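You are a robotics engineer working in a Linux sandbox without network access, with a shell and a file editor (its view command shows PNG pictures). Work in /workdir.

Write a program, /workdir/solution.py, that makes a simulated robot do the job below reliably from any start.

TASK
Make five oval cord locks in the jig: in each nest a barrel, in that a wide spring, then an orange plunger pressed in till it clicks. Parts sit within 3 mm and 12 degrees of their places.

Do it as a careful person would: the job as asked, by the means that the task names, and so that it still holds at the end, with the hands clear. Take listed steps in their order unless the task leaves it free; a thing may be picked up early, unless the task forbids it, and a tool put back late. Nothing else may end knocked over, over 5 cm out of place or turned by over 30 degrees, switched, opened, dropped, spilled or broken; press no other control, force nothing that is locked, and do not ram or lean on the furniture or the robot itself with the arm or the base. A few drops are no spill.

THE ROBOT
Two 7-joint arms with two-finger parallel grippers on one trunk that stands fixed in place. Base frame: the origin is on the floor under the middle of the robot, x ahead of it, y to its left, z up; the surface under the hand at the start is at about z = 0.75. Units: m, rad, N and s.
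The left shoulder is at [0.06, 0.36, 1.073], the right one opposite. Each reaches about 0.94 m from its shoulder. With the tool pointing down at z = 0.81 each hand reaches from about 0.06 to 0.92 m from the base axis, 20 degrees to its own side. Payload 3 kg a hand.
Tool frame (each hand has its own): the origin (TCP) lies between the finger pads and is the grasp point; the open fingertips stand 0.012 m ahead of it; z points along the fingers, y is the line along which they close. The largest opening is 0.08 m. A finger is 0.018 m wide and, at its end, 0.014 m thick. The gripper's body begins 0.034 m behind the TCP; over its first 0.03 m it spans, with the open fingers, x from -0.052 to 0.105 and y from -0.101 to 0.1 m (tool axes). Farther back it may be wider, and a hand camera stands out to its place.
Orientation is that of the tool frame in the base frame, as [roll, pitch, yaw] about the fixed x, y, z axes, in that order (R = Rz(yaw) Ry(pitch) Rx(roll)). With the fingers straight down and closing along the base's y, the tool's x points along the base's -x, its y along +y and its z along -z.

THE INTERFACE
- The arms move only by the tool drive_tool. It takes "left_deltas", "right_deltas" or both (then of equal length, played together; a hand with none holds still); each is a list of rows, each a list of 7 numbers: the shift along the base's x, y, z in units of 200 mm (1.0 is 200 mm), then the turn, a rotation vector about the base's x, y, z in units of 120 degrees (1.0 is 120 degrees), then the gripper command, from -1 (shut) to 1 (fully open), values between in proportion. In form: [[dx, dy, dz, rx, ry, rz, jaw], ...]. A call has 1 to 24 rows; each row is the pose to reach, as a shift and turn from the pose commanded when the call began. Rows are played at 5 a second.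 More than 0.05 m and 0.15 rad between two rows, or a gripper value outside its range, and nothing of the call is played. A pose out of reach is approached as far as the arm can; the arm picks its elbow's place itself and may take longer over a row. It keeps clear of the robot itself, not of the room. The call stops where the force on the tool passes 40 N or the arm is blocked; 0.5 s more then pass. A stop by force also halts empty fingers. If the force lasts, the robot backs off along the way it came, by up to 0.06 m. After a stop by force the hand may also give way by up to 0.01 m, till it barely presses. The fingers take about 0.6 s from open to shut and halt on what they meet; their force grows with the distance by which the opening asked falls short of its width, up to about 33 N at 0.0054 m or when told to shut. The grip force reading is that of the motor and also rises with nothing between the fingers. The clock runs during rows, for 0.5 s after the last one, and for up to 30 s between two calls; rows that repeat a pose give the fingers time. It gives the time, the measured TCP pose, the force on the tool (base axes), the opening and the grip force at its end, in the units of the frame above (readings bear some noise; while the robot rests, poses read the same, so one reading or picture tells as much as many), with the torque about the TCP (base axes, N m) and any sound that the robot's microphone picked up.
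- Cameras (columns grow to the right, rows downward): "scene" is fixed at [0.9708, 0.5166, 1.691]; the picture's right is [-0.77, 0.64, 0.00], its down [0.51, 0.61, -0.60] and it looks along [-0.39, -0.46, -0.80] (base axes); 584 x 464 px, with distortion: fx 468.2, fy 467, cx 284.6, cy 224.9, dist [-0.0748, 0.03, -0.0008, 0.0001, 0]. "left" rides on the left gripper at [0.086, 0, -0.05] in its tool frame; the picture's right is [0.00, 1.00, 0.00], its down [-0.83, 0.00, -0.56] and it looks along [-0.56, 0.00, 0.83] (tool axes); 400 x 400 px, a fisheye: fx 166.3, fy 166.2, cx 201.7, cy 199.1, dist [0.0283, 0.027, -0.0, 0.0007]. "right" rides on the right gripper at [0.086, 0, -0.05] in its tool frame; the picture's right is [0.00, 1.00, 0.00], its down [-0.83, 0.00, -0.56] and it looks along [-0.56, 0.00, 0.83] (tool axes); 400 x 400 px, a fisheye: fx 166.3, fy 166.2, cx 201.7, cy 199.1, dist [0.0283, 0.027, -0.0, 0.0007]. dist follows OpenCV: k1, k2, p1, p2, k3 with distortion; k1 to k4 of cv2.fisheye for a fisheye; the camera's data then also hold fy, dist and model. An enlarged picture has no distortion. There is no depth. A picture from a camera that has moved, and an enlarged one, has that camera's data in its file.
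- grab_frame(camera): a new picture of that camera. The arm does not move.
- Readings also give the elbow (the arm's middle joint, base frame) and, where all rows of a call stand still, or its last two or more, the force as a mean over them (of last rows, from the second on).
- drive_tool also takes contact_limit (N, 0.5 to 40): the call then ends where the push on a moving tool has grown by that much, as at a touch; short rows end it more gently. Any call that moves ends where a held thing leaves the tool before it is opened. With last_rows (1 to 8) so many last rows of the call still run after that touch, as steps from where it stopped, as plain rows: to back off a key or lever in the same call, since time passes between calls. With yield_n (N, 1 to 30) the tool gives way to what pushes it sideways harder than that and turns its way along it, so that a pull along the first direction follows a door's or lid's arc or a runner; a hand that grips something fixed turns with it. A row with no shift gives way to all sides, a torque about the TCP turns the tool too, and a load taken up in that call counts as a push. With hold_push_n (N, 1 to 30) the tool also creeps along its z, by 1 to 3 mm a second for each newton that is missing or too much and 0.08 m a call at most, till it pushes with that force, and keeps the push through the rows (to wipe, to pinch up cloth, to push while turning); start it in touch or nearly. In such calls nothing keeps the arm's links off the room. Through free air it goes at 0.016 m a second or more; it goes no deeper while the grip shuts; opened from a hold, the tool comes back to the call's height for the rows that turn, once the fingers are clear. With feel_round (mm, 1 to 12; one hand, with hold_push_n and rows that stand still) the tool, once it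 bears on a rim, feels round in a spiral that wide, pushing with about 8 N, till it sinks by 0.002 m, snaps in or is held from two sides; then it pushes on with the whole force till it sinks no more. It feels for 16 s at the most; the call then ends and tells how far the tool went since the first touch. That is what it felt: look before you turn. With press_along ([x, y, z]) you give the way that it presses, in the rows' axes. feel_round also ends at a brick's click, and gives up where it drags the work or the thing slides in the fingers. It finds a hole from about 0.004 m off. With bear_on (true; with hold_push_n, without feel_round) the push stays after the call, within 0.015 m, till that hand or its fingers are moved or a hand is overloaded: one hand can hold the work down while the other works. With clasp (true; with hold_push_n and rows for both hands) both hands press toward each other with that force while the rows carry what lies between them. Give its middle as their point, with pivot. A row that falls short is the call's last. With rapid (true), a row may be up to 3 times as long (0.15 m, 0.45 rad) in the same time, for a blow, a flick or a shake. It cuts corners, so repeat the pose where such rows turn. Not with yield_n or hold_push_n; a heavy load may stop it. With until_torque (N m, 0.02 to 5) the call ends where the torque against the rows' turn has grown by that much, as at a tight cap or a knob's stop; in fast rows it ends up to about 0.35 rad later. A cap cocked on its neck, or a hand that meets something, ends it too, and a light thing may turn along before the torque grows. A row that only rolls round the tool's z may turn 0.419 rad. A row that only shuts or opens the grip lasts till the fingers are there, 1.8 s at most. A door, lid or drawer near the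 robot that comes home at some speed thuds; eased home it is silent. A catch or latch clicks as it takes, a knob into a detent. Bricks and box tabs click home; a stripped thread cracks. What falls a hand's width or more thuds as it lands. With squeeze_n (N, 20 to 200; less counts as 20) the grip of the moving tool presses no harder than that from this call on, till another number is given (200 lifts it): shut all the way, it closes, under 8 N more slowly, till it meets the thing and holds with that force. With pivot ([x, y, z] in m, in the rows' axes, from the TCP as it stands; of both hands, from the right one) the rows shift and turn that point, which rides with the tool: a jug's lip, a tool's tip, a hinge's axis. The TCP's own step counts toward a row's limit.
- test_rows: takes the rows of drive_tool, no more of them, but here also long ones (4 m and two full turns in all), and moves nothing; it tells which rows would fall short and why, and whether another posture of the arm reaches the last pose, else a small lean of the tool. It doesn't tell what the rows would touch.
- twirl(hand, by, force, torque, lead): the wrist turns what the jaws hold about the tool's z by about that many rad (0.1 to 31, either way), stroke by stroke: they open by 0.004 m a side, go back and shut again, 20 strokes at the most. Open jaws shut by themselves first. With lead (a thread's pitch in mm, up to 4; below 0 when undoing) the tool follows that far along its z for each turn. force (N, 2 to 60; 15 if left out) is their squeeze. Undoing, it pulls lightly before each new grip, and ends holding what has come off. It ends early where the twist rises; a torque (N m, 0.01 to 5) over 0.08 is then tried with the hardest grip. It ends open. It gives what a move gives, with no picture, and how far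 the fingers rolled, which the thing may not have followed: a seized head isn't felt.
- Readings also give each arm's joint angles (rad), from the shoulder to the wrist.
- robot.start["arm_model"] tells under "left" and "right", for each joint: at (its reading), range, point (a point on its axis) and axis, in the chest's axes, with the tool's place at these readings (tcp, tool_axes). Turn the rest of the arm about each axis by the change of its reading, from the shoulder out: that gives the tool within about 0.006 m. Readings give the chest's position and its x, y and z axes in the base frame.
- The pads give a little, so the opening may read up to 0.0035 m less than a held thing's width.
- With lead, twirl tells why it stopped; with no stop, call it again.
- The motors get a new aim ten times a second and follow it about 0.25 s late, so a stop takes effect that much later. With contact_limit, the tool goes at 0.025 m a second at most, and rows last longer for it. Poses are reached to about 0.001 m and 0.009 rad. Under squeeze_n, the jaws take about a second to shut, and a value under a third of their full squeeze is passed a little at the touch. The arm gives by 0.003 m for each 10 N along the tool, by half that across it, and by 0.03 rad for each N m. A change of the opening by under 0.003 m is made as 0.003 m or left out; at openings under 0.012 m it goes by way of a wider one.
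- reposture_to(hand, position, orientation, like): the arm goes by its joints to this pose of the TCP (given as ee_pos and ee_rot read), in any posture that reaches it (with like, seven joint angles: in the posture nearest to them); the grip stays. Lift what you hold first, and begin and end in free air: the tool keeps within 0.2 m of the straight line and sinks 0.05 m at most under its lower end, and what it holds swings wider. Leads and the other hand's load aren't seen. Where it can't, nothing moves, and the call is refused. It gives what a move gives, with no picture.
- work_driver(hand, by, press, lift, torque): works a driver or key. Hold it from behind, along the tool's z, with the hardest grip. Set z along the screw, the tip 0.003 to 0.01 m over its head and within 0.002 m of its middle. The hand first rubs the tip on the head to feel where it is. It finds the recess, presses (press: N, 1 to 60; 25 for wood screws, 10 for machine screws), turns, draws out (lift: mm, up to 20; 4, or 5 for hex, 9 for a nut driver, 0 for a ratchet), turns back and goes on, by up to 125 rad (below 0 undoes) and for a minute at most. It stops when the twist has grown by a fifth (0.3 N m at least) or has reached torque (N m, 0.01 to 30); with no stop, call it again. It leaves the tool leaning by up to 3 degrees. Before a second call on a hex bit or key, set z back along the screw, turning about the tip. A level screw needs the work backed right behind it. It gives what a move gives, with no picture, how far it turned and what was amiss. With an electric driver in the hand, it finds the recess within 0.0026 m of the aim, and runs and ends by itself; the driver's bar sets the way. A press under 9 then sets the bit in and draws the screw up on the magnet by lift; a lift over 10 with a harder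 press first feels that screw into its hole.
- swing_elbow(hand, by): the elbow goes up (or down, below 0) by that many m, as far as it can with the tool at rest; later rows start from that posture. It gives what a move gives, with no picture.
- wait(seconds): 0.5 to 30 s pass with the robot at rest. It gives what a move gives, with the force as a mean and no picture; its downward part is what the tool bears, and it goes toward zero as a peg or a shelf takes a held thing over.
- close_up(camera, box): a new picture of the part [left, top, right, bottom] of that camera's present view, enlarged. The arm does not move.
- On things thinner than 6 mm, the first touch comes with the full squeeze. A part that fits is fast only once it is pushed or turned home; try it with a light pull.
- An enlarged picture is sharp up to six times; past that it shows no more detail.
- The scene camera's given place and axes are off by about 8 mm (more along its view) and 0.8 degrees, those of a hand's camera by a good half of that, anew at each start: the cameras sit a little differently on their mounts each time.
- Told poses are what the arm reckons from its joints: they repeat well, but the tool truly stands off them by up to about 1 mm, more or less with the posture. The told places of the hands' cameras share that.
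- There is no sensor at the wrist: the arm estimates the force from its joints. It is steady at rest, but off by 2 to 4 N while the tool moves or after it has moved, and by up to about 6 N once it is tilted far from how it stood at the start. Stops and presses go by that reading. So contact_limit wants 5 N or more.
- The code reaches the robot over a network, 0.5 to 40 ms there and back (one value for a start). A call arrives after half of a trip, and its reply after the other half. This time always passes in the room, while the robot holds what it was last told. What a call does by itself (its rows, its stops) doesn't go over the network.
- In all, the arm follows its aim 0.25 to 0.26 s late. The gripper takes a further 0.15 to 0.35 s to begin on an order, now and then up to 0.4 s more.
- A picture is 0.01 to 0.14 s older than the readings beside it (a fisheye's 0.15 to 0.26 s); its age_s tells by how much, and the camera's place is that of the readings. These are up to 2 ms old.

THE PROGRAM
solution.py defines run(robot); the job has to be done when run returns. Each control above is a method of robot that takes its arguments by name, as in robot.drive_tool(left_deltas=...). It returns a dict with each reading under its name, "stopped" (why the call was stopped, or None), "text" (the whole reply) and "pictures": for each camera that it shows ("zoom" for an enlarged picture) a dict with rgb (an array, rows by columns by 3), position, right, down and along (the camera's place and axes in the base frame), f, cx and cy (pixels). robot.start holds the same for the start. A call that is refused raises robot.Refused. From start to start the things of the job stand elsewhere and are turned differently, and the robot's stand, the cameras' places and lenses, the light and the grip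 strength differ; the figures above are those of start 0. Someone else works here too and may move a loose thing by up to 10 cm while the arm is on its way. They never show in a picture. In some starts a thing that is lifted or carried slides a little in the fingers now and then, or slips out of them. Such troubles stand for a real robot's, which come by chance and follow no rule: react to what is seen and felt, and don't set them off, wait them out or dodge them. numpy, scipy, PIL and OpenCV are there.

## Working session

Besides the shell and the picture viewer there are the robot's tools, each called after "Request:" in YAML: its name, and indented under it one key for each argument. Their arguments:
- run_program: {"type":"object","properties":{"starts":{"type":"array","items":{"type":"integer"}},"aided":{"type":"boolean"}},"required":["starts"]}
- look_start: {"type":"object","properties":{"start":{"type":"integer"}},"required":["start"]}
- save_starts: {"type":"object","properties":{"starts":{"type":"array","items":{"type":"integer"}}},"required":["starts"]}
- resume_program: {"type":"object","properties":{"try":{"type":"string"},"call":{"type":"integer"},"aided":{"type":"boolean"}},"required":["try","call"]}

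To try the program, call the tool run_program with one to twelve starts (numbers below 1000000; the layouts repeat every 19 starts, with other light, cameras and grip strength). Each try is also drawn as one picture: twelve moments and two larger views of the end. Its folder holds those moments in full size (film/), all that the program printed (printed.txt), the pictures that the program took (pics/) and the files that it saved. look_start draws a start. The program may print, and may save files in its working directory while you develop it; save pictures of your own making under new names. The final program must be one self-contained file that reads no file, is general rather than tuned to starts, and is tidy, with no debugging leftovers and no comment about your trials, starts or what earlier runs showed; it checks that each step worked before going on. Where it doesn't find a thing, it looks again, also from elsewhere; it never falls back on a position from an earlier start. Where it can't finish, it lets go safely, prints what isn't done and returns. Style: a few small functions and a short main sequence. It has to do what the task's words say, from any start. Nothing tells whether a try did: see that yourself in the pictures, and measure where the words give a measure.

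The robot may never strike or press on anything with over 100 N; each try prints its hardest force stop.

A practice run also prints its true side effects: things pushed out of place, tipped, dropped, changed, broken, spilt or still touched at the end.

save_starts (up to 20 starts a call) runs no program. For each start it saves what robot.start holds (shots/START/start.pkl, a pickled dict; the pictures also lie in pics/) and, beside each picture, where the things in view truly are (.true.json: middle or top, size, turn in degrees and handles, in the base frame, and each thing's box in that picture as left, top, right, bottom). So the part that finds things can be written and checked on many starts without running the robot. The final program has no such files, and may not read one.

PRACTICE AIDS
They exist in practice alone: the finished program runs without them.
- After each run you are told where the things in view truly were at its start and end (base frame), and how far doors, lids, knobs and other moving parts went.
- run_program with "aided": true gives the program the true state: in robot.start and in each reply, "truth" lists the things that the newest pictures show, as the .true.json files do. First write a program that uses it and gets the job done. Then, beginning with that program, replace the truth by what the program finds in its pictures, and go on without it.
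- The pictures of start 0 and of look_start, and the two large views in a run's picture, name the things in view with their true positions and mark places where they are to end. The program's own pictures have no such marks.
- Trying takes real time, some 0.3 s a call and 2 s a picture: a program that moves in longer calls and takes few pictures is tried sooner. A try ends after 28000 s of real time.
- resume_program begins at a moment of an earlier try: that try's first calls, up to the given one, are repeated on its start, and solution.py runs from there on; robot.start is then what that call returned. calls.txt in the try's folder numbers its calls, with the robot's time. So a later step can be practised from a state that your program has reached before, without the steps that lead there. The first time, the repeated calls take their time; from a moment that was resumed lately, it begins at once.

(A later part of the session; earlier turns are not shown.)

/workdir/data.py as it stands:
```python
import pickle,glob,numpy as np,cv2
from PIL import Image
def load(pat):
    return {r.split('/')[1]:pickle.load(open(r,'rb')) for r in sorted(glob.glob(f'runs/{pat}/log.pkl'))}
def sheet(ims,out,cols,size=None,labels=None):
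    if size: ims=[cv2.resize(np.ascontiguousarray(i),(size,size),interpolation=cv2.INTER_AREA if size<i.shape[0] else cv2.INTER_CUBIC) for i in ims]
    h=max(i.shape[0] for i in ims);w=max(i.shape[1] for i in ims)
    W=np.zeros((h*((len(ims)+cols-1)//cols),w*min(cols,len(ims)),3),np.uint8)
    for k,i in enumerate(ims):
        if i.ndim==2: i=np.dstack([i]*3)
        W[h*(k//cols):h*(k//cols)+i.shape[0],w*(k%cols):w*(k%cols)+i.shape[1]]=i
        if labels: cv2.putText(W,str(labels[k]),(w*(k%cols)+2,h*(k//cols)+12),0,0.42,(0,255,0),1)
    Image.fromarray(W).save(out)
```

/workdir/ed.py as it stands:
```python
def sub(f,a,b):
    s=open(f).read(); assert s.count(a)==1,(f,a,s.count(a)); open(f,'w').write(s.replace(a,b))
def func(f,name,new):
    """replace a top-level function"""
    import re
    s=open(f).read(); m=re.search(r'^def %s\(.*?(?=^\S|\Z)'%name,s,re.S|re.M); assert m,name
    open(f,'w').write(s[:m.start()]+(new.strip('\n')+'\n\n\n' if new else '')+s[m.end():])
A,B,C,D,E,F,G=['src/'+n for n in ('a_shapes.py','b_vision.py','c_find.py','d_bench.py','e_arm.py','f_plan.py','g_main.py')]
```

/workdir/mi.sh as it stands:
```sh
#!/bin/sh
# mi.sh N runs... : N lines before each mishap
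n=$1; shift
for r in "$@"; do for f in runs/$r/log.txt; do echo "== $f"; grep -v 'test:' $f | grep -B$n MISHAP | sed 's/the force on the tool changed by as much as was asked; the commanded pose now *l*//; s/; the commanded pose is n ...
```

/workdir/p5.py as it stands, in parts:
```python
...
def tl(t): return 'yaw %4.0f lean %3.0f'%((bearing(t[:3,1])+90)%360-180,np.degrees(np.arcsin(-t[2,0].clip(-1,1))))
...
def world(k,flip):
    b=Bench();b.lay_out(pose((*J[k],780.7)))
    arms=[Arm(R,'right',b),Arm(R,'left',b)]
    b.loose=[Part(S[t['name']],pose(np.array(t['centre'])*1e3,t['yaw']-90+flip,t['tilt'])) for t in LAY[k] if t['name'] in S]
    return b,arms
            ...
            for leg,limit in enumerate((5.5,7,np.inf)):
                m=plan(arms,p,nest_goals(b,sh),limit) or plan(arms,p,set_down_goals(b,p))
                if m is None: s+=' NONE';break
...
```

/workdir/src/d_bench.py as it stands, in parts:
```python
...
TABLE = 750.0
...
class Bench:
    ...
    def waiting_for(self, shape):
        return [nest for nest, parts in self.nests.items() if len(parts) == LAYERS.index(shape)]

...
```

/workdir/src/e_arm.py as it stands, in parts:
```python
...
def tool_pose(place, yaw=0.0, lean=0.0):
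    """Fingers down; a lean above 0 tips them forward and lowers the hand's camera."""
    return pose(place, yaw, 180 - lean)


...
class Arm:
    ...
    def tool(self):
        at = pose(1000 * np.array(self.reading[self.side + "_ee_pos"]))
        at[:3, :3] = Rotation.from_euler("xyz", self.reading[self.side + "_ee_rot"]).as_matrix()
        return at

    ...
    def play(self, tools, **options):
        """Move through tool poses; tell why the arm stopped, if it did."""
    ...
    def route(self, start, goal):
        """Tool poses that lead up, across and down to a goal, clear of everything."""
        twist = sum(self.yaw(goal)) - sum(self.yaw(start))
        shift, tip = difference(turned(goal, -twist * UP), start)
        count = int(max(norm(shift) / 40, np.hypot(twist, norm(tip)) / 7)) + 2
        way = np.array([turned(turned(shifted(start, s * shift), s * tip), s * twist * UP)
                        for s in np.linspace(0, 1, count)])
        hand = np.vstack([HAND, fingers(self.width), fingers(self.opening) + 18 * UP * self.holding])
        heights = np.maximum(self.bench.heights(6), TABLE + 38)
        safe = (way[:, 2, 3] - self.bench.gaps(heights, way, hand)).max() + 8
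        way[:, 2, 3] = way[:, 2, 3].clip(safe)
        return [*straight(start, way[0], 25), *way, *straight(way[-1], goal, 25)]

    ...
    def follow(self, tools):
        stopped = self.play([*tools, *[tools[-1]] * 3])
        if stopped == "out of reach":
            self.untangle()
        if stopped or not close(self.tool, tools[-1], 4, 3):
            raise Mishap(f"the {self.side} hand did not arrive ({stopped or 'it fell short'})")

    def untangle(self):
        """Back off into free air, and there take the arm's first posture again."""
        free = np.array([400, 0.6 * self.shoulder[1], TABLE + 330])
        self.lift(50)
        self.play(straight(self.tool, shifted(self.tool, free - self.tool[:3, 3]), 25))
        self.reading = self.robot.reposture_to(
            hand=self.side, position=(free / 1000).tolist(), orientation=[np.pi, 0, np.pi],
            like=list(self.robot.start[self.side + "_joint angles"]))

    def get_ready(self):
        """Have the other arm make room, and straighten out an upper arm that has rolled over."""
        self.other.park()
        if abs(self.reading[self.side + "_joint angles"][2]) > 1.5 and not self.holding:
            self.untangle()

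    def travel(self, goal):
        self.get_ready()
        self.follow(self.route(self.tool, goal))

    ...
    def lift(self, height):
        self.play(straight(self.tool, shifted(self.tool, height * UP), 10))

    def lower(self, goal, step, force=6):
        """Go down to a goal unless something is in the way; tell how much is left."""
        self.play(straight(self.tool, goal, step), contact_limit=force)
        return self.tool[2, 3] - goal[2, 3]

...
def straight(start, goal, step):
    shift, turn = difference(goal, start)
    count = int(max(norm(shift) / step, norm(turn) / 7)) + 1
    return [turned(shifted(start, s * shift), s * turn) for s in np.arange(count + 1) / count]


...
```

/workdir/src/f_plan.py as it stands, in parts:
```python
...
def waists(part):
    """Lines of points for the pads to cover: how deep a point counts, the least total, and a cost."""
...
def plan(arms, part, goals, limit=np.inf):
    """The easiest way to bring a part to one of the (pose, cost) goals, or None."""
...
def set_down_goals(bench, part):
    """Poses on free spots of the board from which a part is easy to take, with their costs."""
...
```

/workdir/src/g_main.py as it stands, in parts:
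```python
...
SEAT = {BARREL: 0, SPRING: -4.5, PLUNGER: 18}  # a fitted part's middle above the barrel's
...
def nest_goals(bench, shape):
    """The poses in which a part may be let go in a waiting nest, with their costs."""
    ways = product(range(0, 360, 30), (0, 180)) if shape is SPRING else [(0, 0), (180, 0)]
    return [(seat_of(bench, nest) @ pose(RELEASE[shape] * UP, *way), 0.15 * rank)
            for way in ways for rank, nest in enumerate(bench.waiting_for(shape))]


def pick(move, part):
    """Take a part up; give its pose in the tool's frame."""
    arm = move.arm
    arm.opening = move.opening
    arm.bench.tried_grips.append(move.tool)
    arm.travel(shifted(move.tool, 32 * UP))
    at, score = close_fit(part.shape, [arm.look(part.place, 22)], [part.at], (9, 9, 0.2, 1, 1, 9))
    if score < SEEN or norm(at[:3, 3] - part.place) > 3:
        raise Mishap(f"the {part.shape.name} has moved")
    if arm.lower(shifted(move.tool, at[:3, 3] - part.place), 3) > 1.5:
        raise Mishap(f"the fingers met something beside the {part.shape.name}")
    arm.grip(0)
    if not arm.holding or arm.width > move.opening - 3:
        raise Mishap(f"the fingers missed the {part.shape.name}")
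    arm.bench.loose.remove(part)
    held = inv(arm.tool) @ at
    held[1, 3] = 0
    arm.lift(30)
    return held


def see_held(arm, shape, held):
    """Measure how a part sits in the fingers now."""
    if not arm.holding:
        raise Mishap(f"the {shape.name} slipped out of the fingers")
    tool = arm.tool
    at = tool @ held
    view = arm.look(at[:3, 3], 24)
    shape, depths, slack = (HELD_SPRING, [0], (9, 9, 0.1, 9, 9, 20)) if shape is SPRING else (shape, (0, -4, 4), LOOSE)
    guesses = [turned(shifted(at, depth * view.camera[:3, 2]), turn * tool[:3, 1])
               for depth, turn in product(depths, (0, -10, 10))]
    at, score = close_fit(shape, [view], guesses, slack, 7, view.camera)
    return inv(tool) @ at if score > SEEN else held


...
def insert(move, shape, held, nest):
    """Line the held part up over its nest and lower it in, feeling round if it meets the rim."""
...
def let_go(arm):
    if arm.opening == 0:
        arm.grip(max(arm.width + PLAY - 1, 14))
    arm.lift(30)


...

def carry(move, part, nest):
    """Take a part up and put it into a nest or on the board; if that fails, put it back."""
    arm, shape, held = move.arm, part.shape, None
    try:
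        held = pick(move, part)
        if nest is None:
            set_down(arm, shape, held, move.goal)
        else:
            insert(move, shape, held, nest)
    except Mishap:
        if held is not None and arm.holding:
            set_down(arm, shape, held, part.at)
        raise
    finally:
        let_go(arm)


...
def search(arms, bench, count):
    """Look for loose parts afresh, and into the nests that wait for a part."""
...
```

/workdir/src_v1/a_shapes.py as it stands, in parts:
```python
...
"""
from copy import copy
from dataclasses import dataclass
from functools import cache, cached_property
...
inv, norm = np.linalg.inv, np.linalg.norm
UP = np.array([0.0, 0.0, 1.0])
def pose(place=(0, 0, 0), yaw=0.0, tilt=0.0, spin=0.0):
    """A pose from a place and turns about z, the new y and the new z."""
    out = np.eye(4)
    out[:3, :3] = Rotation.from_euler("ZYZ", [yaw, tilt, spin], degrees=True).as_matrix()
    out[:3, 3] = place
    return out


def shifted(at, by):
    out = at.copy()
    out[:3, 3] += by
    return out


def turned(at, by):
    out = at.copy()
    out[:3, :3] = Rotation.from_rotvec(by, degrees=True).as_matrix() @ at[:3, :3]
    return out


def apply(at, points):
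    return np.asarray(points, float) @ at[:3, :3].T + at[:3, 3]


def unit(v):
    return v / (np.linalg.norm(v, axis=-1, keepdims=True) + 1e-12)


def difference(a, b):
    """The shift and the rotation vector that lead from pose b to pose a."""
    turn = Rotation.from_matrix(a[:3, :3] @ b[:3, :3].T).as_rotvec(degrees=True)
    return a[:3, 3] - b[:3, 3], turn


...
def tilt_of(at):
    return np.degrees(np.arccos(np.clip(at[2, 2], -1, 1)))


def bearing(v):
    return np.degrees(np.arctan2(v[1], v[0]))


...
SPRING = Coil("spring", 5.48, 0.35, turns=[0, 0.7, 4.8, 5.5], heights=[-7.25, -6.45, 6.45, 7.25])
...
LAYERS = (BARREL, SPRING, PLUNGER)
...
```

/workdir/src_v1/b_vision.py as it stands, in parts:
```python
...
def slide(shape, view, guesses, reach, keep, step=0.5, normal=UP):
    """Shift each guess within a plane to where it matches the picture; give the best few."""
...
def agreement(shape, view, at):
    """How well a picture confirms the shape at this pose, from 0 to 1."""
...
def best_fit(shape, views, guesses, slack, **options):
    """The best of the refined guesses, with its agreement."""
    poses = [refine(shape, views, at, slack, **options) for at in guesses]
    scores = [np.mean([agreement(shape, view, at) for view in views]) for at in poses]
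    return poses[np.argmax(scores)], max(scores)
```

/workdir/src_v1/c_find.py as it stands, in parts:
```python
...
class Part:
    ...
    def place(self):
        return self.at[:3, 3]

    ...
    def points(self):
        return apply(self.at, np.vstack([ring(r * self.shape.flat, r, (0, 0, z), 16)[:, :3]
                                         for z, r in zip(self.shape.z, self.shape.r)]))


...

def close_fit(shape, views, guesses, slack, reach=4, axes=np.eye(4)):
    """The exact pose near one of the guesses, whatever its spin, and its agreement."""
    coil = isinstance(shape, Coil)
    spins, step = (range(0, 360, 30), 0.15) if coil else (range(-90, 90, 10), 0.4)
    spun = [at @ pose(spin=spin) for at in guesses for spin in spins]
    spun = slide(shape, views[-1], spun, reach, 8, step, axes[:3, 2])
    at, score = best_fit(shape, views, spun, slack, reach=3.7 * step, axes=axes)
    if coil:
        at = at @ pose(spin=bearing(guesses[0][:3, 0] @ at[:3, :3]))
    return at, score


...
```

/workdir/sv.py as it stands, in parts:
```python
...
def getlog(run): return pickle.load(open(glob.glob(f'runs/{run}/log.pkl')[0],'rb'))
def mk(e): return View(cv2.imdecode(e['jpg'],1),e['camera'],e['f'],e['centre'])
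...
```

Request:
resume_program:
  try: "012_start0"
  call: 503
  aided: false

```text
start 0: the program ran to its end; ended at 1093 s after 1 calls; force stops 0; side effects: lk plunger2 is still touched; picture: runs/013_start0/film.png
truly, at the start (base frame, m): oval barrel middle [0.656, 0.218, 0.775], turned 25.0 degrees; wide spring middle [0.724, 0.228, 0.766], turned -26.0 degrees; oval barrel middle [0.533, 0.02, 0.773], turned -158.0 degrees; wide spring middle [0.576, 0.06, 0.766], turned 131.0 degrees; oval barrel middle [0.58, 0.22, 0.775], turned -50.0 degrees; wide spring middle [0.585, 0.337, 0.766], turned -128.0 degrees; oval barrel middle [0.599, 0.282, 0.775], turned -89.0 degrees; wide spring middle [0.655, 0.254, 0.768], turned -150.0 degrees; oval barrel middle [0.48, -0.122, 0.76], turned 81.0 degrees; wide spring middle [0.528, 0.113, 0.766], turned -102.0 degrees; oval plunger middle [0.592, -0.216, 0.766], turned -11.0 degrees; oval plunger middle [0.544, -0.259, 0.766], turned 39.0 degrees; oval plunger middle [0.692, -0.193, 0.766], turned 57.0 degrees; oval plunger middle [0.498, -0.262, 0.759], turned -16.0 degrees; oval plunger middle [0.653, -0.237, 0.766], turned -164.0 degrees; cord lock barrel middle [0.736, 0.402, 0.758], turned -149.0 degrees
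truly, at the end (base frame, m): oval barrel middle [0.686, 0.076, 0.785], turned -90.0 degrees; oval barrel middle [0.685, -0.015, 0.785], turned 90.0 degrees; wide spring middle [0.684, -0.062, 0.781], turned 31.0 degrees; oval barrel middle [0.685, 0.03, 0.785], turned -90.0 degrees; oval barrel middle [0.686, 0.122, 0.785], turned -90.0 degrees; oval barrel middle [0.685, -0.062, 0.785], turned -90.0 degrees; wide spring middle [0.686, -0.016, 0.781], turned 162.0 degrees; oval plunger middle [0.685, 0.03, 0.803], turned 92.0 degrees; oval plunger middle [0.685, -0.015, 0.803], turned 91.0 degrees; oval plunger middle [0.685, 0.075, 0.838], turned 92.0 degrees; oval plunger middle [0.685, -0.062, 0.803], turned 89.0 degrees; oval plunger middle [0.642, -0.174, 0.766], turned -173.0 degrees; nest jig middle [0.685, 0.03, 0.77], turned -90.0 degrees; cord lock board middle [0.625, 0.03, 0.759], turned -90.0 degrees; cord lock plunger middle [0.785, 0.125, 0.754], turned -100.0 degrees; cord lock barrel middle [0.795, 0.111, 0.758], turned 119.0 degrees
truly, parts that move: tall cupboard left door turns from 0 (shut) to 100 (open) degrees: 0 at the start, 0 to 0 on the way, 0 at the end
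time_s: 1093.1
left_ee_pos: [0.6776, 0.0765, 0.849]
left_ee_rot: [3.136, 0.962, 2.972]
left_contact_force: [-3.2, -2.2, 1.6]
left_wrist_torque: [0.07, 0.06, -0.08]
left_grip_width: 0.0187
left_grip_force: 33.0
left_joint angles: [1.162, 0.951, -0.764, 2.115, -0.005, -0.574, 0.756]
left_elbow: [0.2281, 0.1151, 1.208]
left hand out of reach, approached as far as the arm can: row 2 (row 2: joint 6 at its end (1 is at the shoulder); short by 0.006 m and 0.017 rad)
right_ee_pos: [0.3794, -0.4219, 1.0498]
right_ee_rot: [-3.141, 0.003, -3.141]
right_contact_force: [1.0, -0.4, -1.4]
right_wrist_torque: [0.12, 0.24, 0.04]
right_grip_width: 0.0799
right_grip_force: 0.1
right_joint angles: [0.443, -0.831, -0.595, 2.745, -0.466, 1.173, 0.206]
right_elbow: [-0.0889, -0.4822, 1.3361]
left joints allow a turn about the tool's z of: [4.538, -1.571]
chest position: [0.0001, -0.0, 1.0729]
chest axes: [[1.0, 0.0, 0.0], [0.0, 1.0, 0.0], [0.0, 0.0, 1.0]]
left hand would fall short: row 3, 4, 5, 6, 7 (row 3: joint 6 at its end (1 is at the shoulder); short by 0.008 m and 0.0 rad; another posture of the arm reaches the last pose)
```

```bash
cd /workdir; ./mi.sh 7 012_start5
```

```text
== runs/012_start5/log.txt
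 296.9   grip 30.7 -> 30.6 [ 0.5  0.8  0.1  1.6 -0.1  0.6  0.4]
 304.2   fit #50 see_fitted SUNK[BARREL] 0.75 [683.8  20.7 784.8] yaw 90 tilt 1 err [-1.2 -1.3 -0.2] yaw 0 tilt 1
 318.6   fit #52 inspect BARREL 0.61 [772.9 127.6 760.2] yaw -94 tilt 93 err [-1.1 -1.4  0.2] yaw -1 tilt 1
 318.6 PLAN barrel (773,128) tilt 93 cpu 0.6 None
 328.8 PLAN barrel (773,128) tilt 93 cpu 3.8 left yaw 87 lean -5 -> [593.3 -11.  770. ] yaw -90 tilt 90 yaw -90 lean -5 held [-0.3  0.  12.9]
 334.6   fit #53 pick/carry BARREL 0.75 [773.2 127.8 760.2] yaw 88 tilt 93 err [-0.8 -1.2  0.2] yaw 1 tilt 1
 337.7   lower left 2.5
 337.7 MISHAP the fingers met something beside the barrel
--
 427.0   fit #65 see_fitted SUNK[BARREL] 0.17 [ 676.4 -115.2  789.7] yaw 91 tilt 4 err [ -8.6 -45.2   4.7] yaw 2 tilt 4
 427.0   fit #65 see_fitted BARREL 0.23 [ 679.9 -116.7  792.2] yaw -179 tilt 89 err [-5.1 45.3  7.2] yaw -89 tilt 89
 447.9   fit #67 inspect BARREL 0.55 [773.2 127.9 760.2] yaw -94 tilt 93 err [-0.8 -1.1  0.2] yaw -1 tilt 1
 447.9 PLAN barrel (773,128) tilt 93 cpu 0.8 None
 457.7 PLAN barrel (773,128) tilt 93 cpu 4.1 left yaw -94 lean 5 -> [553.4   9.2 770. ] yaw -90 tilt 90 yaw 90 lean 5 held [ 0.3 -0.  12.9]
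 464.6   fit #68 pick/carry BARREL 0.74 [773.5 128.1 760.4] yaw 86 tilt 93 err [-0.5 -0.9  0.4] yaw -1 tilt 1
 467.7   lower left 2.4
 467.7 MISHAP the fingers met something beside the barrel
--
1124.7   fit #151 inspect PLUNGER 0.79 [ 491.6 -345.5  758. ] yaw 8 tilt 84 err [-1.4 -0.5  1. ] yaw 0 tilt -1
1124.7 PLAN plunger (492,-345) tilt 84 cpu 0.5 None
1124.7 PLAN plunger (492,-345) tilt 84 cpu 1.0 right yaw 97 lean 0 -> [533.3 -10.7 767. ] yaw -89 tilt 85 yaw 0 lean 1 held [-7.  -0.  15.1]
1132.2   fit #152 pick/carry PLUNGER 0.78 [ 491.9 -345.7  757.9] yaw 9 tilt 84 err [-1.1 -0.7  0.9] yaw 1 tilt -1
1135.2   lower left -0.6
1136.5    STOP stopped in row 1 (right hand): the force on the tool passed its limit at 53 N (the readings are from after the [[0.8, 0.3, 4.7]]
1136.5   grip 0.0 -> 0.0 [ 0.5  0.4 -0.4  2.6  0.6  0.3 -2.1]
1136.5 MISHAP the fingers missed the plunger
--
1245.5   fit #170 see_fitted PLUNGER 0.26 [657.9  24.3 816.4] yaw 69 tilt 165 err [-26.1 186.3  13.4] yaw -21 tilt 165
1256.6   fit #172 inspect PLUNGER 0.82 [ 493.7 -341.4  757.7] yaw 9 tilt 85 err [-0.3 -0.4  0.7] yaw -0 tilt -0
1256.6 PLAN plunger (494,-341) tilt 85 cpu 0.5 None
1256.6 PLAN plunger (494,-341) tilt 85 cpu 1.5 right yaw 99 lean 0 -> [573.2 -30.9 767. ] yaw -91 tilt 85 yaw 0 lean 0 held [-7.  -0.  15.1]
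1265.0   fit #173 pick/carry PLUNGER 0.80 [ 493.7 -341.3  757.6] yaw 9 tilt 85 err [-0.3 -0.3  0.6] yaw -0 tilt -0
1268.0   lower left 0.1
1270.0   grip 0.0 -> 0.0 [ 0.   0.3  0.   2.6 -0.   0.2 -1.7]
1270.0 MISHAP the fingers missed the plunger
--
1442.6   grip 24.9 -> 24.8 [ 0.3  0.6  0.3  2.1 -0.4  0.5  0.9]
1451.7   fit #198 inspect PLUNGER 0.78 [533.5 -10.9 766.9] yaw -92 tilt 85 err [-0.5 -0.9  0.9] yaw -0 tilt -0
1451.7 PLAN plunger (534,-11) tilt 85 cpu 0.7 right yaw 179 lean -40 -> [ 685.  -116.5  805.1] yaw 90 tilt 0 yaw 8 lean 44 held [ 3.3  0.  13.4]
1461.5   fit #199 pick/carry PLUNGER 0.84 [534.2 -10.7 766.7] yaw -92 tilt 84 err [ 0.2 -0.7  0.7] yaw -0 tilt -1
1464.8   lower left -0.1
1466.7   grip 0.0 -> 19.1 [ 0.3  0.6  0.4  2.1 -1.9  0.6 -0.8]
1471.9    STOP stopped in row 15 (right hand): the held thing left the tool [[-0.8, 2.9, -0.2]]
1471.9 MISHAP the right hand did not arrive (stopped in row 15 (right hand): the held thing left the tool)
--
1592.9   fit #217 see_fitted SUNK[PLUNGER] 0.19 [684.6 -25.3 809. ] yaw 88 tilt 3 err [  0.6 136.7   6. ] yaw -2 tilt 3
1592.9   fit #217 see_fitted PLUNGER 0.27 [680.4 -22.5 791.5] yaw 101 tilt 4 err [ -3.6 139.5 -11.5] yaw 11 tilt 4
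1598.8   fit #219 see_fitted SUNK[PLUNGER] 0.19 [683.5  21.1 810.5] yaw 90 tilt 1 err [140.5   5.1  44.5] yaw 67 tilt -84
1598.8   fit #219 see_fitted PLUNGER 0.31 [684.6  27.7 799.5] yaw -1 tilt 91 err [141.6  11.7  33.5] yaw -24 tilt 6
1607.2   fit #221 inspect PLUNGER 0.80 [ 585.6 -157.9  766.2] yaw 3 tilt 84 err [-0.4 -0.9  0.2] yaw -1 tilt -1
1607.2 PLAN plunger (586,-158) tilt 84 cpu 1.0 right yaw -87 lean -45 -> [ 685.  -116.5  805.1] yaw 90 tilt 0 yaw -10 lean 39 held [ 2.7  0.  15.9]
1614.7   fit #222 pick/carry PLUNGER 0.17 [ 589.8 -153.3  766.2] yaw -13 tilt 85 err [59.8 -3.3  0.2] yaw -53 tilt -0
1614.7 MISHAP the plunger has moved
--
1852.9   lower left 18.2
1865.0   fit #255 inspect PLUNGER 0.80 [ 492.8 -340.4  757.6] yaw 7 tilt 85 err [-0.2 -0.4  0.6] yaw 0 tilt -0
1865.0 PLAN plunger (493,-340) tilt 85 cpu 0.5 None
1865.0 PLAN plunger (493,-340) tilt 85 cpu 0.9 right yaw 96 lean 0 -> [573.1 -50.9 767. ] yaw -89 tilt 85 yaw 0 lean 0 held [-7.   0.  15.1]
1872.5   fit #256 pick/carry PLUNGER 0.79 [ 492.6 -340.5  757.6] yaw 7 tilt 85 err [-0.4 -0.5  0.6] yaw 0 tilt -0
1875.6   lower left -0.2
1877.4   grip 0.0 -> 0.0 [ 0.5  0.4 -0.4  2.6  0.6  0.3 -2.1]
1877.4 MISHAP the fingers missed the plunger
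```

```bash
cd /workdir && cat > pl.py <<'E'
import sys,re,glob
for r in sys.argv[1:]:
  for f in sorted(glob.glob(f'runs/{r}/log.txt')):
    print('==',f); L=[l for l in open(f) if 'test:' not in l]
    for i,l in enumerate(L):
        if 'PLAN' in l and 'None' not in l:
            j=next((k for k in range(i+1,len(L)) if 'PLAN' in L[k]),len(L))
            w=next((x.split('->')[1].split()[0] for x in L[i:j] if 'grip 0.0' in x),'-'); m=[x[14:60].strip() for x in L[i:j] if 'MISHAP' in x]
            z=float(re.search(r'-> \[(.*?)\]',l).group(1).split()[2])
            if m or z<780: print(re.sub(r' cpu \S+|PLAN ','',l.strip()),'w',w,m)
E
python pl.py '012*'; python sv.py 012_start5 "[51,52,53,150,151,152]" 3 400
```

```text
== runs/012_start0/log.txt
578.9 plunger (499,-262) tilt 84 right yaw 173 lean 0 -> [534.5   9.7 768.7] yaw -85 tilt 85 yaw 105 lean -0 held [ 5.3 -0.3  8.9] w 28.8 []
679.5 plunger (543,-259) tilt 86 right yaw 129 lean 0 -> [534.5   9.7 767.7] yaw -89 tilt 85 yaw 0 lean -1 held [-9.   0.   8.6] w 18.7 []
780.2 plunger (653,-237) tilt 85 right yaw 15 lean 0 -> [534.5   9.7 767.7] yaw -89 tilt 85 yaw 90 lean 0 held [-0.  -0.1  8.7] w - ['the plunger has moved']
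920.1 plunger (592,-216) tilt 85 right yaw 79 lean 0 -> [534.5   9.7 767.7] yaw -91 tilt 85 yaw -0 lean 0 held [-9.  -0.   8.8] w 19.1 []
1023.7 plunger (692,-193) tilt 85 left yaw -19 lean 30 -> [534.5   9.7 767.7] yaw -59 tilt 85 yaw -135 lean 30 held [10.9  1.   4.3] w 19.4 []
== runs/012_start13/log.txt
265.3 barrel (869,131) tilt 93 left yaw -12 lean 20 -> [634.5  59.8 770.6] yaw -150 tilt 90 yaw 105 lean 23 held [-5.1 -0.3 10.9] w 23.8 []
== runs/012_start15/log.txt
612.6 plunger (732,-325) tilt 85 right yaw 20 lean 0 -> [634.5   9.3 768. ] yaw -119 tilt 85 yaw 150 lean 0 held [ 9.  -0.   8.8] w 19.0 []
844.1 plunger (596,-155) tilt 180 right yaw 15 lean 40 -> [634.5 -10.7 772.1] yaw 90 tilt 110 yaw -0 lean -30 held [ 6.1  0.  12.2] w 15.0 []
== runs/012_start5/log.txt
328.8 barrel (773,128) tilt 93 left yaw 87 lean -5 -> [593.3 -11.  770. ] yaw -90 tilt 90 yaw -90 lean -5 held [-0.3  0.  12.9] w - ['the fingers met something beside the barrel']
457.7 barrel (773,128) tilt 93 left yaw -94 lean 5 -> [553.4   9.2 770. ] yaw -90 tilt 90 yaw 90 lean 5 held [ 0.3 -0.  12.9] w - ['the fingers met something beside the barrel']
615.1 barrel (773,128) tilt 93 left yaw 87 lean -25 -> [533.2 -30.7 770. ] yaw -90 tilt 90 yaw -90 lean -25 held [-7.7  0.  12.6] w 28.4 []
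662.0 barrel (533,-31) tilt 92 right yaw 178 lean -50 -> [533.3 -10.7 773.8] yaw 90 tilt 0 yaw -13 lean 42 held [ 0.7 -0.  11. ] w 24.1 []
798.0 spring (490,88) tilt 89 left yaw -16 lean 0 -> [533.3 -10.7 765. ] yaw -90 tilt 90 yaw 0 lean 1 held [-0.  0.  9.] w 11.0 []
826.3 spring (533,-11) tilt 89 left yaw 1 lean -45 -> [533.3 -10.7 767.8] yaw 90 tilt 10 yaw 0 lean 34 held [-3.  0. 12.] w 11.0 []
1124.7 plunger (492,-345) tilt 84 right yaw 97 lean 0 -> [533.3 -10.7 767. ] yaw -89 tilt 85 yaw 0 lean 1 held [-7.  -0.  15.1] w 0.0 ['the fingers missed the plunger']
1256.6 plunger (494,-341) tilt 85 right yaw 99 lean 0 -> [573.2 -30.9 767. ] yaw -91 tilt 85 yaw 0 lean 0 held [-7.  -0.  15.1] w 0.0 ['the fingers missed the plunger']
1414.8 plunger (570,-206) tilt 84 right yaw 136 lean 0 -> [533.3 -10.7 767. ] yaw -91 tilt 85 yaw 0 lean 1 held [-9.   0.   8.9] w 18.9 []
1451.7 plunger (534,-11) tilt 85 right yaw 179 lean -40 -> [ 685.  -116.5  805.1] yaw 90 tilt 0 yaw 8 lean 44 held [ 3.3  0.  13.4] w 19.1 ['the right hand did not arrive (stopped in row']
1607.2 plunger (586,-158) tilt 84 right yaw -87 lean -45 -> [ 685.  -116.5  805.1] yaw 90 tilt 0 yaw -10 lean 39 held [ 2.7  0.  15.9] w - ['the plunger has moved']
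1761.1 plunger (611,-96) tilt 84 right yaw 119 lean 0 -> [573.1 -50.9 767. ] yaw -89 tilt 85 yaw 0 lean 1 held [-8.9 -0.   9. ] w 18.9 []
1865.0 plunger (493,-340) tilt 85 right yaw 96 lean 0 -> [573.1 -50.9 767. ] yaw -89 tilt 85 yaw 0 lean 0 held [-7.   0.  15.1] w 0.0 ['the fingers missed the plunger']
== runs/012_start7/log.txt
586.4 plunger (502,-325) tilt 113 right yaw -18 lean 10 -> [535.1  -0.2 768.8] yaw -91 tilt 85 yaw 0 lean -18 held [-12.8   0.    6. ] w 18.6 []
680.0 plunger (637,-294) tilt 84 right yaw 29 lean 0 -> [535.1  -0.2 768.8] yaw -119 tilt 85 yaw 150 lean -1 held [8.9 0.  9. ] w 18.8 []
781.9 plunger (588,-197) tilt 85 right yaw 42 lean 0 -> [535.1  -0.2 768.8] yaw -91 tilt 85 yaw -0 lean 0 held [-9.   0.   8.8] w 18.8 []
812.9 plunger (536,-1) tilt 85 right yaw -180 lean -40 -> [685.8 -20.2 805.8] yaw 90 tilt 0 yaw 9 lean 45 held [ 1.4  0.  14.3] w 18.8 ['the right hand did not arrive (stopped in row']
967.6 plunger (612,-65) tilt 85 right yaw 160 lean 0 -> [535.1  19.8 768.8] yaw -89 tilt 85 yaw 90 lean 0 held [ 0.  -0.1  8.8] w 26.8 []
1077.6 plunger (605,-2) tilt 85 left yaw -97 lean 15 -> [535.2 -20.2 768.8] yaw -89 tilt 85 yaw -0 lean 15 held [-12.4   0.   13.1] w 18.8 []
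1216.5 plunger (618,44) tilt 85 right yaw 7 lean 0 -> [535.1  -0.2 768.8] yaw -121 tilt 85 yaw 150 lean -0 held [9.  0.  8.8] w 18.6 []
== runs/012_start8/log.txt
567.9 plunger (555,-414) tilt 84 right yaw -167 lean 0 -> [524.8 -60.3 767.6] yaw -91 tilt 85 yaw 0 lean 1 held [-9.  -0.   8.9] w 18.9 []
743.0 plunger (442,-318) tilt 84 right yaw 22 lean -20 -> [524.8 -60.3 769.3] yaw -71 tilt 85 yaw -90 lean -20 held [-6.3  0.1  9.9] w 27.3 []
776.9 plunger (526,-60) tilt 84 right yaw 0 lean 0 -> [484.8 -20.3 769.3] yaw -72 tilt 85 yaw 0 lean 1 held [-8.9  0.   9. ] w 15.1 []
875.0 plunger (549,-222) tilt 85 right yaw 143 lean -5 -> [484.8 -20.3 767.6] yaw -89 tilt 85 yaw 30 lean -5 held [-4.8 -0.9  8.1] w 19.5 []
981.2 plunger (555,-178) tilt 85 right yaw 135 lean -40 -> [484.8 -20.3 767.6] yaw -91 tilt 85 yaw 15 lean -40 held [-11.1  -1.    2. ] w 19.5 ['the right hand did not arrive (stopped in row']
```

View /workdir/pics/a.png

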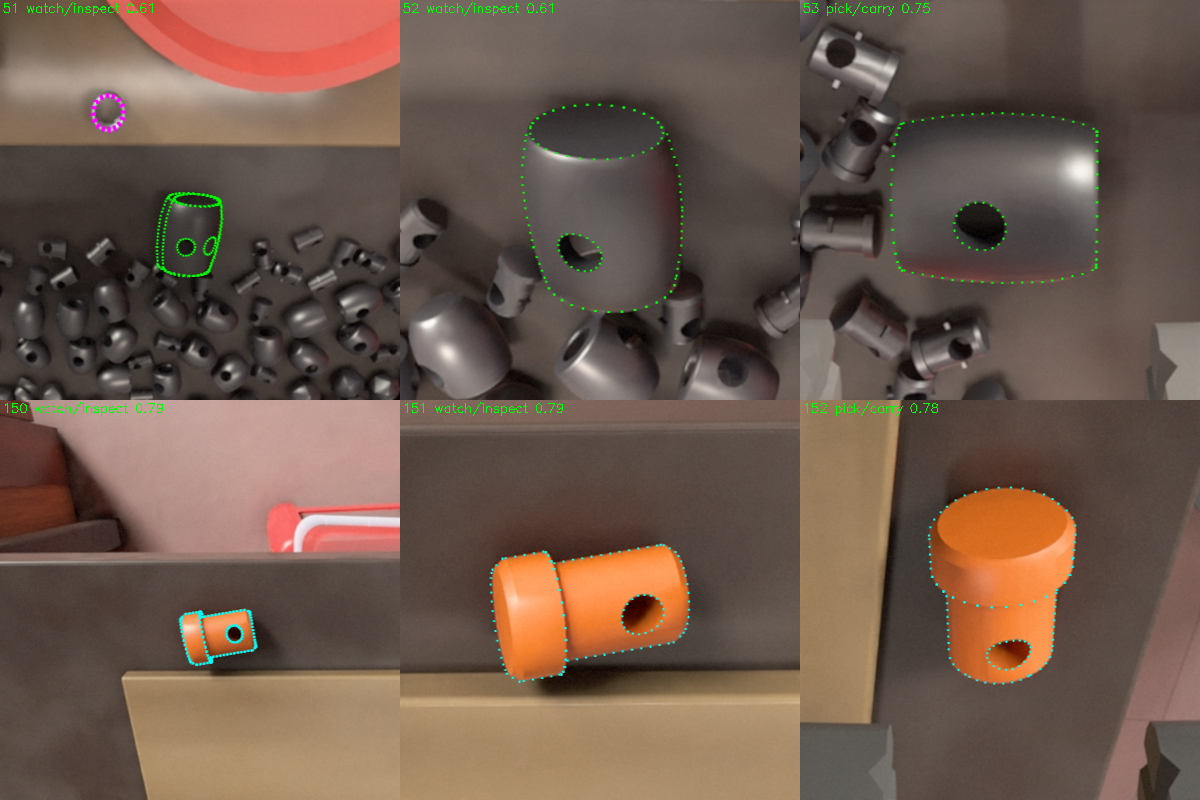

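```bash
cd /workdir && cat > p11.py <<'E'
from sv import *
import re
S=pickle.load(open('shots/0/start.pkl','rb'))
def fk(side,q):
    m=S['arm_model'][side];T=np.eye(4)
    for a,p,ax,x in zip(m['at'],m['point'],m['axis'],q):
        R=np.eye(4);R[:3,:3]=Rotation.from_rotvec(unit(np.array(ax))*(x-a)).as_matrix();p=np.array(p)*1e3;R[:3,3]=p-R[:3,:3]@p;T=T@R
    t=np.eye(4);t[:3,:3]=np.array(m['tool_axes']).T;t[:3,3]=np.array(m['tcp'])*1e3
    return shifted(T@t,-np.array(m['point'][0])*1e3)
def bend(tool):
    along=tool[:3,2];flange=tool[:3,3]-207*along;out=unit(flange*[1,1,0])
    lean=np.arctan2(along@out,-along[2])
    x,z=flange@out-88*np.cos(lean),flange[2]-88*np.sin(lean);d=np.hypot(x,z)
    fore=np.arctan2(x,-z)-np.arccos(np.clip((d*d+393**2-327**2)/(2*d*393),-1,1))-.21
    return np.degrees(fore-lean),np.degrees(lean),np.degrees(np.arcsin(along@np.cross(UP,out))),flange@out
R=[]
for f in glob.glob('runs/01[02]*/log.txt'):
    for l in open(f):
        if ' grip ' in l and '[' in l:
            q=np.array(l.split('[')[1].strip(']\n').split(),float);b=bend(fk('right',q))
            R.append((*b,np.degrees(q[5]),np.degrees(q[4]),np.degrees(q[2])))
R.append((*bend(fk('right',[1.162,0.951,-0.764,2.115,-0.005,-0.574,0.756])),-33,0,-44))
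R=np.array(sorted(R));print(R[:28].round(0))
E
python p11.py; cat > p12.py <<'E'
from sv import *
for run in sorted(glob.glob('runs/01[02]*')):
    L=getlog(run[5:]);held=None
    for i,e in enumerate(L):
        if e['tag'].startswith('pick'): pk=e
        if e['tag'].startswith('see_held') and e['fits'] and e['fits'][0][0]!='HELD_SPRING':
            n,old,s0=e['fits'][0];sh=eval(n);v=mk(e);tool=e['tool']
            held=inv(shifted(pk['tool'],-32*UP))@pk['fits'][0][1];held[1,3]=0
            at=tool@held
            g=[turned(shifted(at,d*v.camera[:3,2]),t*tool[:3,1])@pose(spin=s) for d,t,s in product((0,-4,4),(0,-10,10),(0,-10,10))]
            g=slide(sh,v,g,7,8,.4,v.camera[:3,2])
            new,s1=best_fit(sh,[v],g,LOOSE,reach=1.5,axes=v.camera)
            d=np.r_[difference(old,new)];d2=difference(new,at)
            if abs(s1-s0)>.03 or norm(d[:3])>.7 or norm(d[3:])>4 or norm(d2[1])>8 or norm(d2[0])>2.5: print(run[5:],i,n,'%.2f %.2f'%(s0,s1),d.round(1),'vs prior',(d2[0]@tool[:3,:3]).round(1),(d2[1]@at[:3,:3]).round(0))
E
python p12.py
```

```text
[[ -54.   49.  -21.  390.   34. -149.   -0.]
 [ -50.   48.  -36.  419.   46. -132.   11.]
 [ -48.   37.  -25.  337.   34. -138.   11.]
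 [ -46.   31.  -38.  341.   46. -126.   11.]
 [ -44.   53.    3.  488.   23. -166.   40.]
 [ -42.   33.  -40.  380.   40. -120.   -6.]
 [ -41.   53.  -23.  505.  -34.   23.  -34.]
 [ -41.   44.   31.  448.    6. -149.   57.]
 [ -40.   39.    8.  405.   17. -155.   46.]
 [ -39.   38.  -15.  411.   40. -138. -132.]
 [ -37.   53.  -16.  518.  -33.    0.  -44.]
 [ -37.   38.  -15.  416.   17. -143.    0.]
 [ -36.   29.  -35.  385.   40. -120.   11.]
 [ -36.   29.  -35.  385.   40. -120.   11.]
 [ -36.   49.  -10.  513.  -34.    0.  -29.]
 [ -36.   42.  -41.  482.  -17.  -40.  -69.]
 [ -36.   36.  -38.  443.  -23.  -46.  -69.]
 [ -34.   39.   -7.  456.   46. -138.   63.]
 [ -34.   49.  -32.  533.  -23.   40.  -40.]
 [ -34.   41.  -22.  456.  -34.   40.  -11.]
 [ -32.   38.   -1.  460.   11. -149.   23.]
 [ -32.   55.   -9.  587.  -34.   29.   11.]
 [ -31.   35.  -23.  456.   17. -126.  -11.]
 [ -30.   48.   -9.  515.  -34.   34.   17.]
 [ -30.   46.  -13.  528.  -34.   40.   11.]
 [ -29.   34.  -25.  468.   23. -120.    0.]
 [ -28.   50.  -22.  582.  -29.   52.  -11.]
 [ -28.   46.  -15.  554.  -29.   34.   -6.]]
010_start3 49 BARREL 0.78 0.78 [ 0.  -0.  -0.  -0.1 -0.  -0.4] vs prior [1.4 0.1 1.1] [ -0.   1. -19.]
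010_start3 51 BARREL 0.70 0.70 [ 0.  -0.  -0.  -0.  -0.  -0.1] vs prior [1.2 0.  1.3] [ -0.   1. -19.]
010_start4 83 BARREL 0.73 0.73 [ 0.7 -0.3  0.3  0.4 -1.6 -0.9] vs prior [ 1.   0.1 -1. ] [-0.  2. -1.]
010_start4 87 BARREL 0.75 0.74 [-0.  0.  0.  0. -0. -0.] vs prior [ 2.7 -0.1 -0.3] [-1.  0. -0.]
010_start4 89 BARREL 0.71 0.71 [ 0.1  0.  -0.   0.1 -0.   0.5] vs prior [ 2.8 -0.1 -0.3] [-1.  0. -1.]
012_start13 47 BARREL 0.65 0.66 [  1.4   2.5   0.1  -0.4  -0.8 -65.4] vs prior [ 1.2  0.1 -0.1] [ 1.  1. -3.]
```

```bash
cd /workdir && python - <<'E'
from ed import *
sub(C,'''def close_fit(shape, views, guesses, slack, reach=4, axes=np.eye(4)):
    """The exact pose near one of the guesses, whatever its spin, and its agreement."""''','''def close_fit(shape, views, guesses, slack, reach=4, spin=80, axes=np.eye(4)):
    """The exact pose within a reach and a spin of one of the guesses, and its agreement."""''')
sub(C,'''(range(-90, 90, 10), 0.4)
    spun = [at @ pose(spin=spin) for at in guesses for spin in spins]''','''(range(-spin, spin + 1, 10), 0.4)
    spun = [at @ pose(spin=by) for at in guesses for by in spins]''')
sub(C,'spin=80,','spin=90,')
sub(G,'[part.at], (9, 9, 0.2, 1, 1, 9))','[part.at], (9, 9, 0.2, 1, 1, 9), spin=20)')
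sub(G,'guesses, slack, 7, view.camera)','guesses, slack, 7, 20, view.camera)')
func(G,'carry','''
def carry(move, part, nest):
    """Take a part up and put it into a nest or on the board; if that fails, put it back."""
    try:
        held = pick(move, part)
        if nest is None:
            set_down(move, part.shape, held)
        else:
            insert(move, part.shape, held, nest)
    except Exception:
        put_back(move)
        raise
    finally:
        let_go(move.arm)
''')
func(G,'set_down','''
def set_down(move, shape, held):
    arm = move.arm
    arm.travel(shifted(move.goal @ inv(held), 15 * UP))
    if abs(move.goal[2, 2]) > 0.9:
        held = see_held(arm, shape, held)
    arm.lower(move.goal @ inv(held), 1.5)


def put_back(move):
    """Bring down what the hand still holds: where it was taken, or as near there as the arm gets."""
    arm = move.arm
    if arm.holding:
        arm.play(arm.route(arm.tool, shifted(move.tool, 15 * UP)))
        arm.lower(shifted(arm.tool, (move.tool[2, 3] - arm.tool[2, 3]) * UP), 1.5)
''')
sub(E,'''        if stopped == "out of reach":
''','''        if stopped == "out of reach" and not self.holding:
''')
s=open(E).read(); i=s.index('    def untangle(self):'); j=s.index('    def get_ready')
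open(E,'w').write(s[:i]+'''    def untangle(self):
        """Back off into free air, and there take the arm's first posture again."""
        free = np.array([420, 0.6 * self.shoulder[1], TABLE + 330])
        self.lift(50)
        if self.play(self.route(self.tool, tool_pose(free))):
            self.play(straight(self.tool, shifted(self.tool, free - self.tool[:3, 3]), 25))
        with suppress(self.robot.Refused):
            self.reading = self.robot.reposture_to(
                hand=self.side, position=(free / 1000).tolist(), orientation=[np.pi, 0, np.pi],
                like=list(self.robot.start[self.side + "_joint angles"]))

'''+s[j:])
sub(A,'from copy import copy\n','from contextlib import suppress\nfrom copy import copy\n')
sub(E,'count = int(max(norm(shift) / 40, np.hypot','count = int(max(norm(shift) / (12 if self.holding else 40), np.hypot')
E
cat > p13.py <<'E'
from p5 import *
for k in eval(sys.argv[1]):
  for flip in (0,180):
    b,arms=world(k,flip)
    for sh in LAYERS:
        for p in sorted([p for p in b.loose if p.shape is sh],key=lambda p:p.place[1]):
            if p.points[:,2].min()<755 and (flip==0 or p.lying and sh is not SPRING):
                m=plan(arms,p,nest_goals(b,sh),5.5) or plan(arms,p,set_down_goals(b,p))
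                s='%d/%d %s (%.0f,%.0f,%.0f) tilt %.0f dir %.0f:'%(k,flip,sh.name,*(p.place-b.jig[:3,3]),tilt_of(p.at),bearing(p.at[:3,2]))
                if m is None: print(s,'NONE')
                else:
                    w,d,good,_=waists(p)[0];x,_,z=(apply(inv(m.tool),w)-3*UP).T;h=9-np.maximum(abs(x),abs(z))
                    e=abs(m.tool[:3,1]@p.at[:3,2])
                    if h.clip(0,3).sum()<.65*good or e>.3: print(s,tl(m.tool),'skew %.0f hold %.2f depth %.1f'%(np.degrees(np.arcsin(e)),h.clip(0,3).sum()/good,h.max()),(inv(m.tool)@p.at)[:3,3].round(),flush=True)
            n=b.waiting_for(sh)[0];b.loose.remove(p);b.nests[n].append(Part(sh,b.jig@pose((0,n,4.8+SEAT[sh]))))
        for n in b.waiting_for(sh): b.nests[n].append(Part(sh,b.jig@pose((0,n,4.8+SEAT[sh]))))
E
export OMP_NUM_THREADS=1 OPENBLAS_NUM_THREADS=1; (python p13.py "range(9)" > /tmp/a.txt & python p13.py "range(9,19)" > /tmp/b.txt; wait; cat /tmp/a.txt /tmp/b.txt)
```

```text
0/0 plunger (-187,-292,-22) tilt 84 dir -106: yaw   74 lean   0 skew 0 hold 0.01 depth 0.2 [-7. -0. 13.]
0/180 plunger (-187,-292,-22) tilt 84 dir 74: yaw   74 lean   0 skew 0 hold 0.00 depth 0.1 [ 2.  0. 13.]
3/0 plunger (-197,-2,-24) tilt 85 dir 71: yaw   71 lean   0 skew 0 hold 0.00 depth -2.0 [ 7.  0. 15.]
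3/180 plunger (-182,-169,-18) tilt 114 dir 27: yaw   27 lean -15 skew 0 hold 0.00 depth -3.7 [-7. -0. 10.]
3/180 plunger (-197,-2,-24) tilt 85 dir -109: yaw   71 lean   0 skew 0 hold 0.00 depth -2.0 [-7.  0. 15.]
4/0 spring (62,137,-24) tilt 0 dir -0: yaw  -43 lean  10 skew 0 hold 0.43 depth 3.0 [ 5.  0. 16.]
5/0 plunger (-192,-275,-24) tilt 85 dir -82: yaw   98 lean   0 skew 0 hold 0.00 depth -2.0 [-7. -0. 15.]
5/180 barrel (89,199,-21) tilt 92 dir -3: yaw  177 lean  -5 skew 0 hold 0.36 depth 3.8 [9. 0. 9.]
5/180 plunger (-192,-275,-24) tilt 85 dir 98: yaw   98 lean   0 skew 0 hold 0.00 depth -2.0 [ 7.  0. 15.]
6/0 plunger (-196,-284,-22) tilt 84 dir 79: yaw   79 lean   0 skew 0 hold 0.01 depth 0.2 [ 7.  0. 13.]
6/180 plunger (-196,-284,-22) tilt 84 dir -101: yaw   79 lean   0 skew 0 hold 0.01 depth 0.2 [-7.  0. 13.]
7/180 plunger (-183,-304,-19) tilt 114 dir -15: yaw  -15 lean -15 skew 0 hold 0.00 depth -6.7 [-10.   0.  10.]
8/0 plunger (-193,-198,-22) tilt 84 dir -44: yaw  136 lean   0 skew 0 hold 0.01 depth 0.2 [-7. -0. 13.]
9/0 plunger (-188,-302,-22) tilt 84 dir 54: yaw   54 lean   0 skew 0 hold 0.01 depth 0.2 [ 7.  0. 13.]
9/0 plunger (-190,-150,-23) tilt 85 dir -48: yaw  132 lean   0 skew 0 hold 0.00 depth -1.0 [-7. -0. 14.]
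10/0 plunger (-192,-284,-24) tilt 85 dir -73: yaw  107 lean   0 skew 0 hold 0.00 depth -2.0 [-7.  0. 15.]
10/0 plunger (-185,36,-22) tilt 84 dir -90: yaw   90 lean   0 skew 0 hold 0.01 depth 0.2 [-7.  0. 13.]
10/0 plunger (-191,58,-23) tilt 85 dir 50: yaw   50 lean   0 skew 0 hold 0.00 depth -1.0 [ 7.  0. 14.]
10/180 plunger (-192,-284,-24) tilt 85 dir 107: yaw  107 lean   0 skew 0 hold 0.00 depth -2.0 [ 7.  0. 15.]
10/180 plunger (-185,36,-22) tilt 84 dir 90: yaw  -90 lean   0 skew 0 hold 0.00 depth -3.0 [ 6.  0. 13.]
12/0 plunger (-200,-197,-24) tilt 85 dir -76: yaw  104 lean   0 skew 0 hold 0.00 depth -2.0 [-7.  0. 15.]
12/180 plunger (-200,-197,-24) tilt 85 dir 104: yaw  104 lean   0 skew 0 hold 0.00 depth -2.0 [ 7.  0. 15.]
13/0 barrel (85,151,-21) tilt 92 dir 3: yaw  168 lean -20 skew 15 hold 0.42 depth 3.3 [ 5.  0. 11.]
14/0 plunger (-187,-31,-24) tilt 85 dir 104: yaw  -76 lean   0 skew 0 hold 0.00 depth -2.0 [-7.  0. 15.]
14/180 plunger (-187,-31,-24) tilt 85 dir -76: yaw  104 lean   0 skew 0 hold 0.00 depth -2.0 [-7.  0. 15.]
18/0 barrel (91,188,-21) tilt 92 dir -15: yaw  165 lean  -5 skew 0 hold 0.00 depth -0.2 [ 7. -0. 13.]
18/180 barrel (91,188,-21) tilt 92 dir 165: yaw  165 lean -40 skew 0 hold 0.43 depth 3.6 [ 4.  0. 16.]
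```

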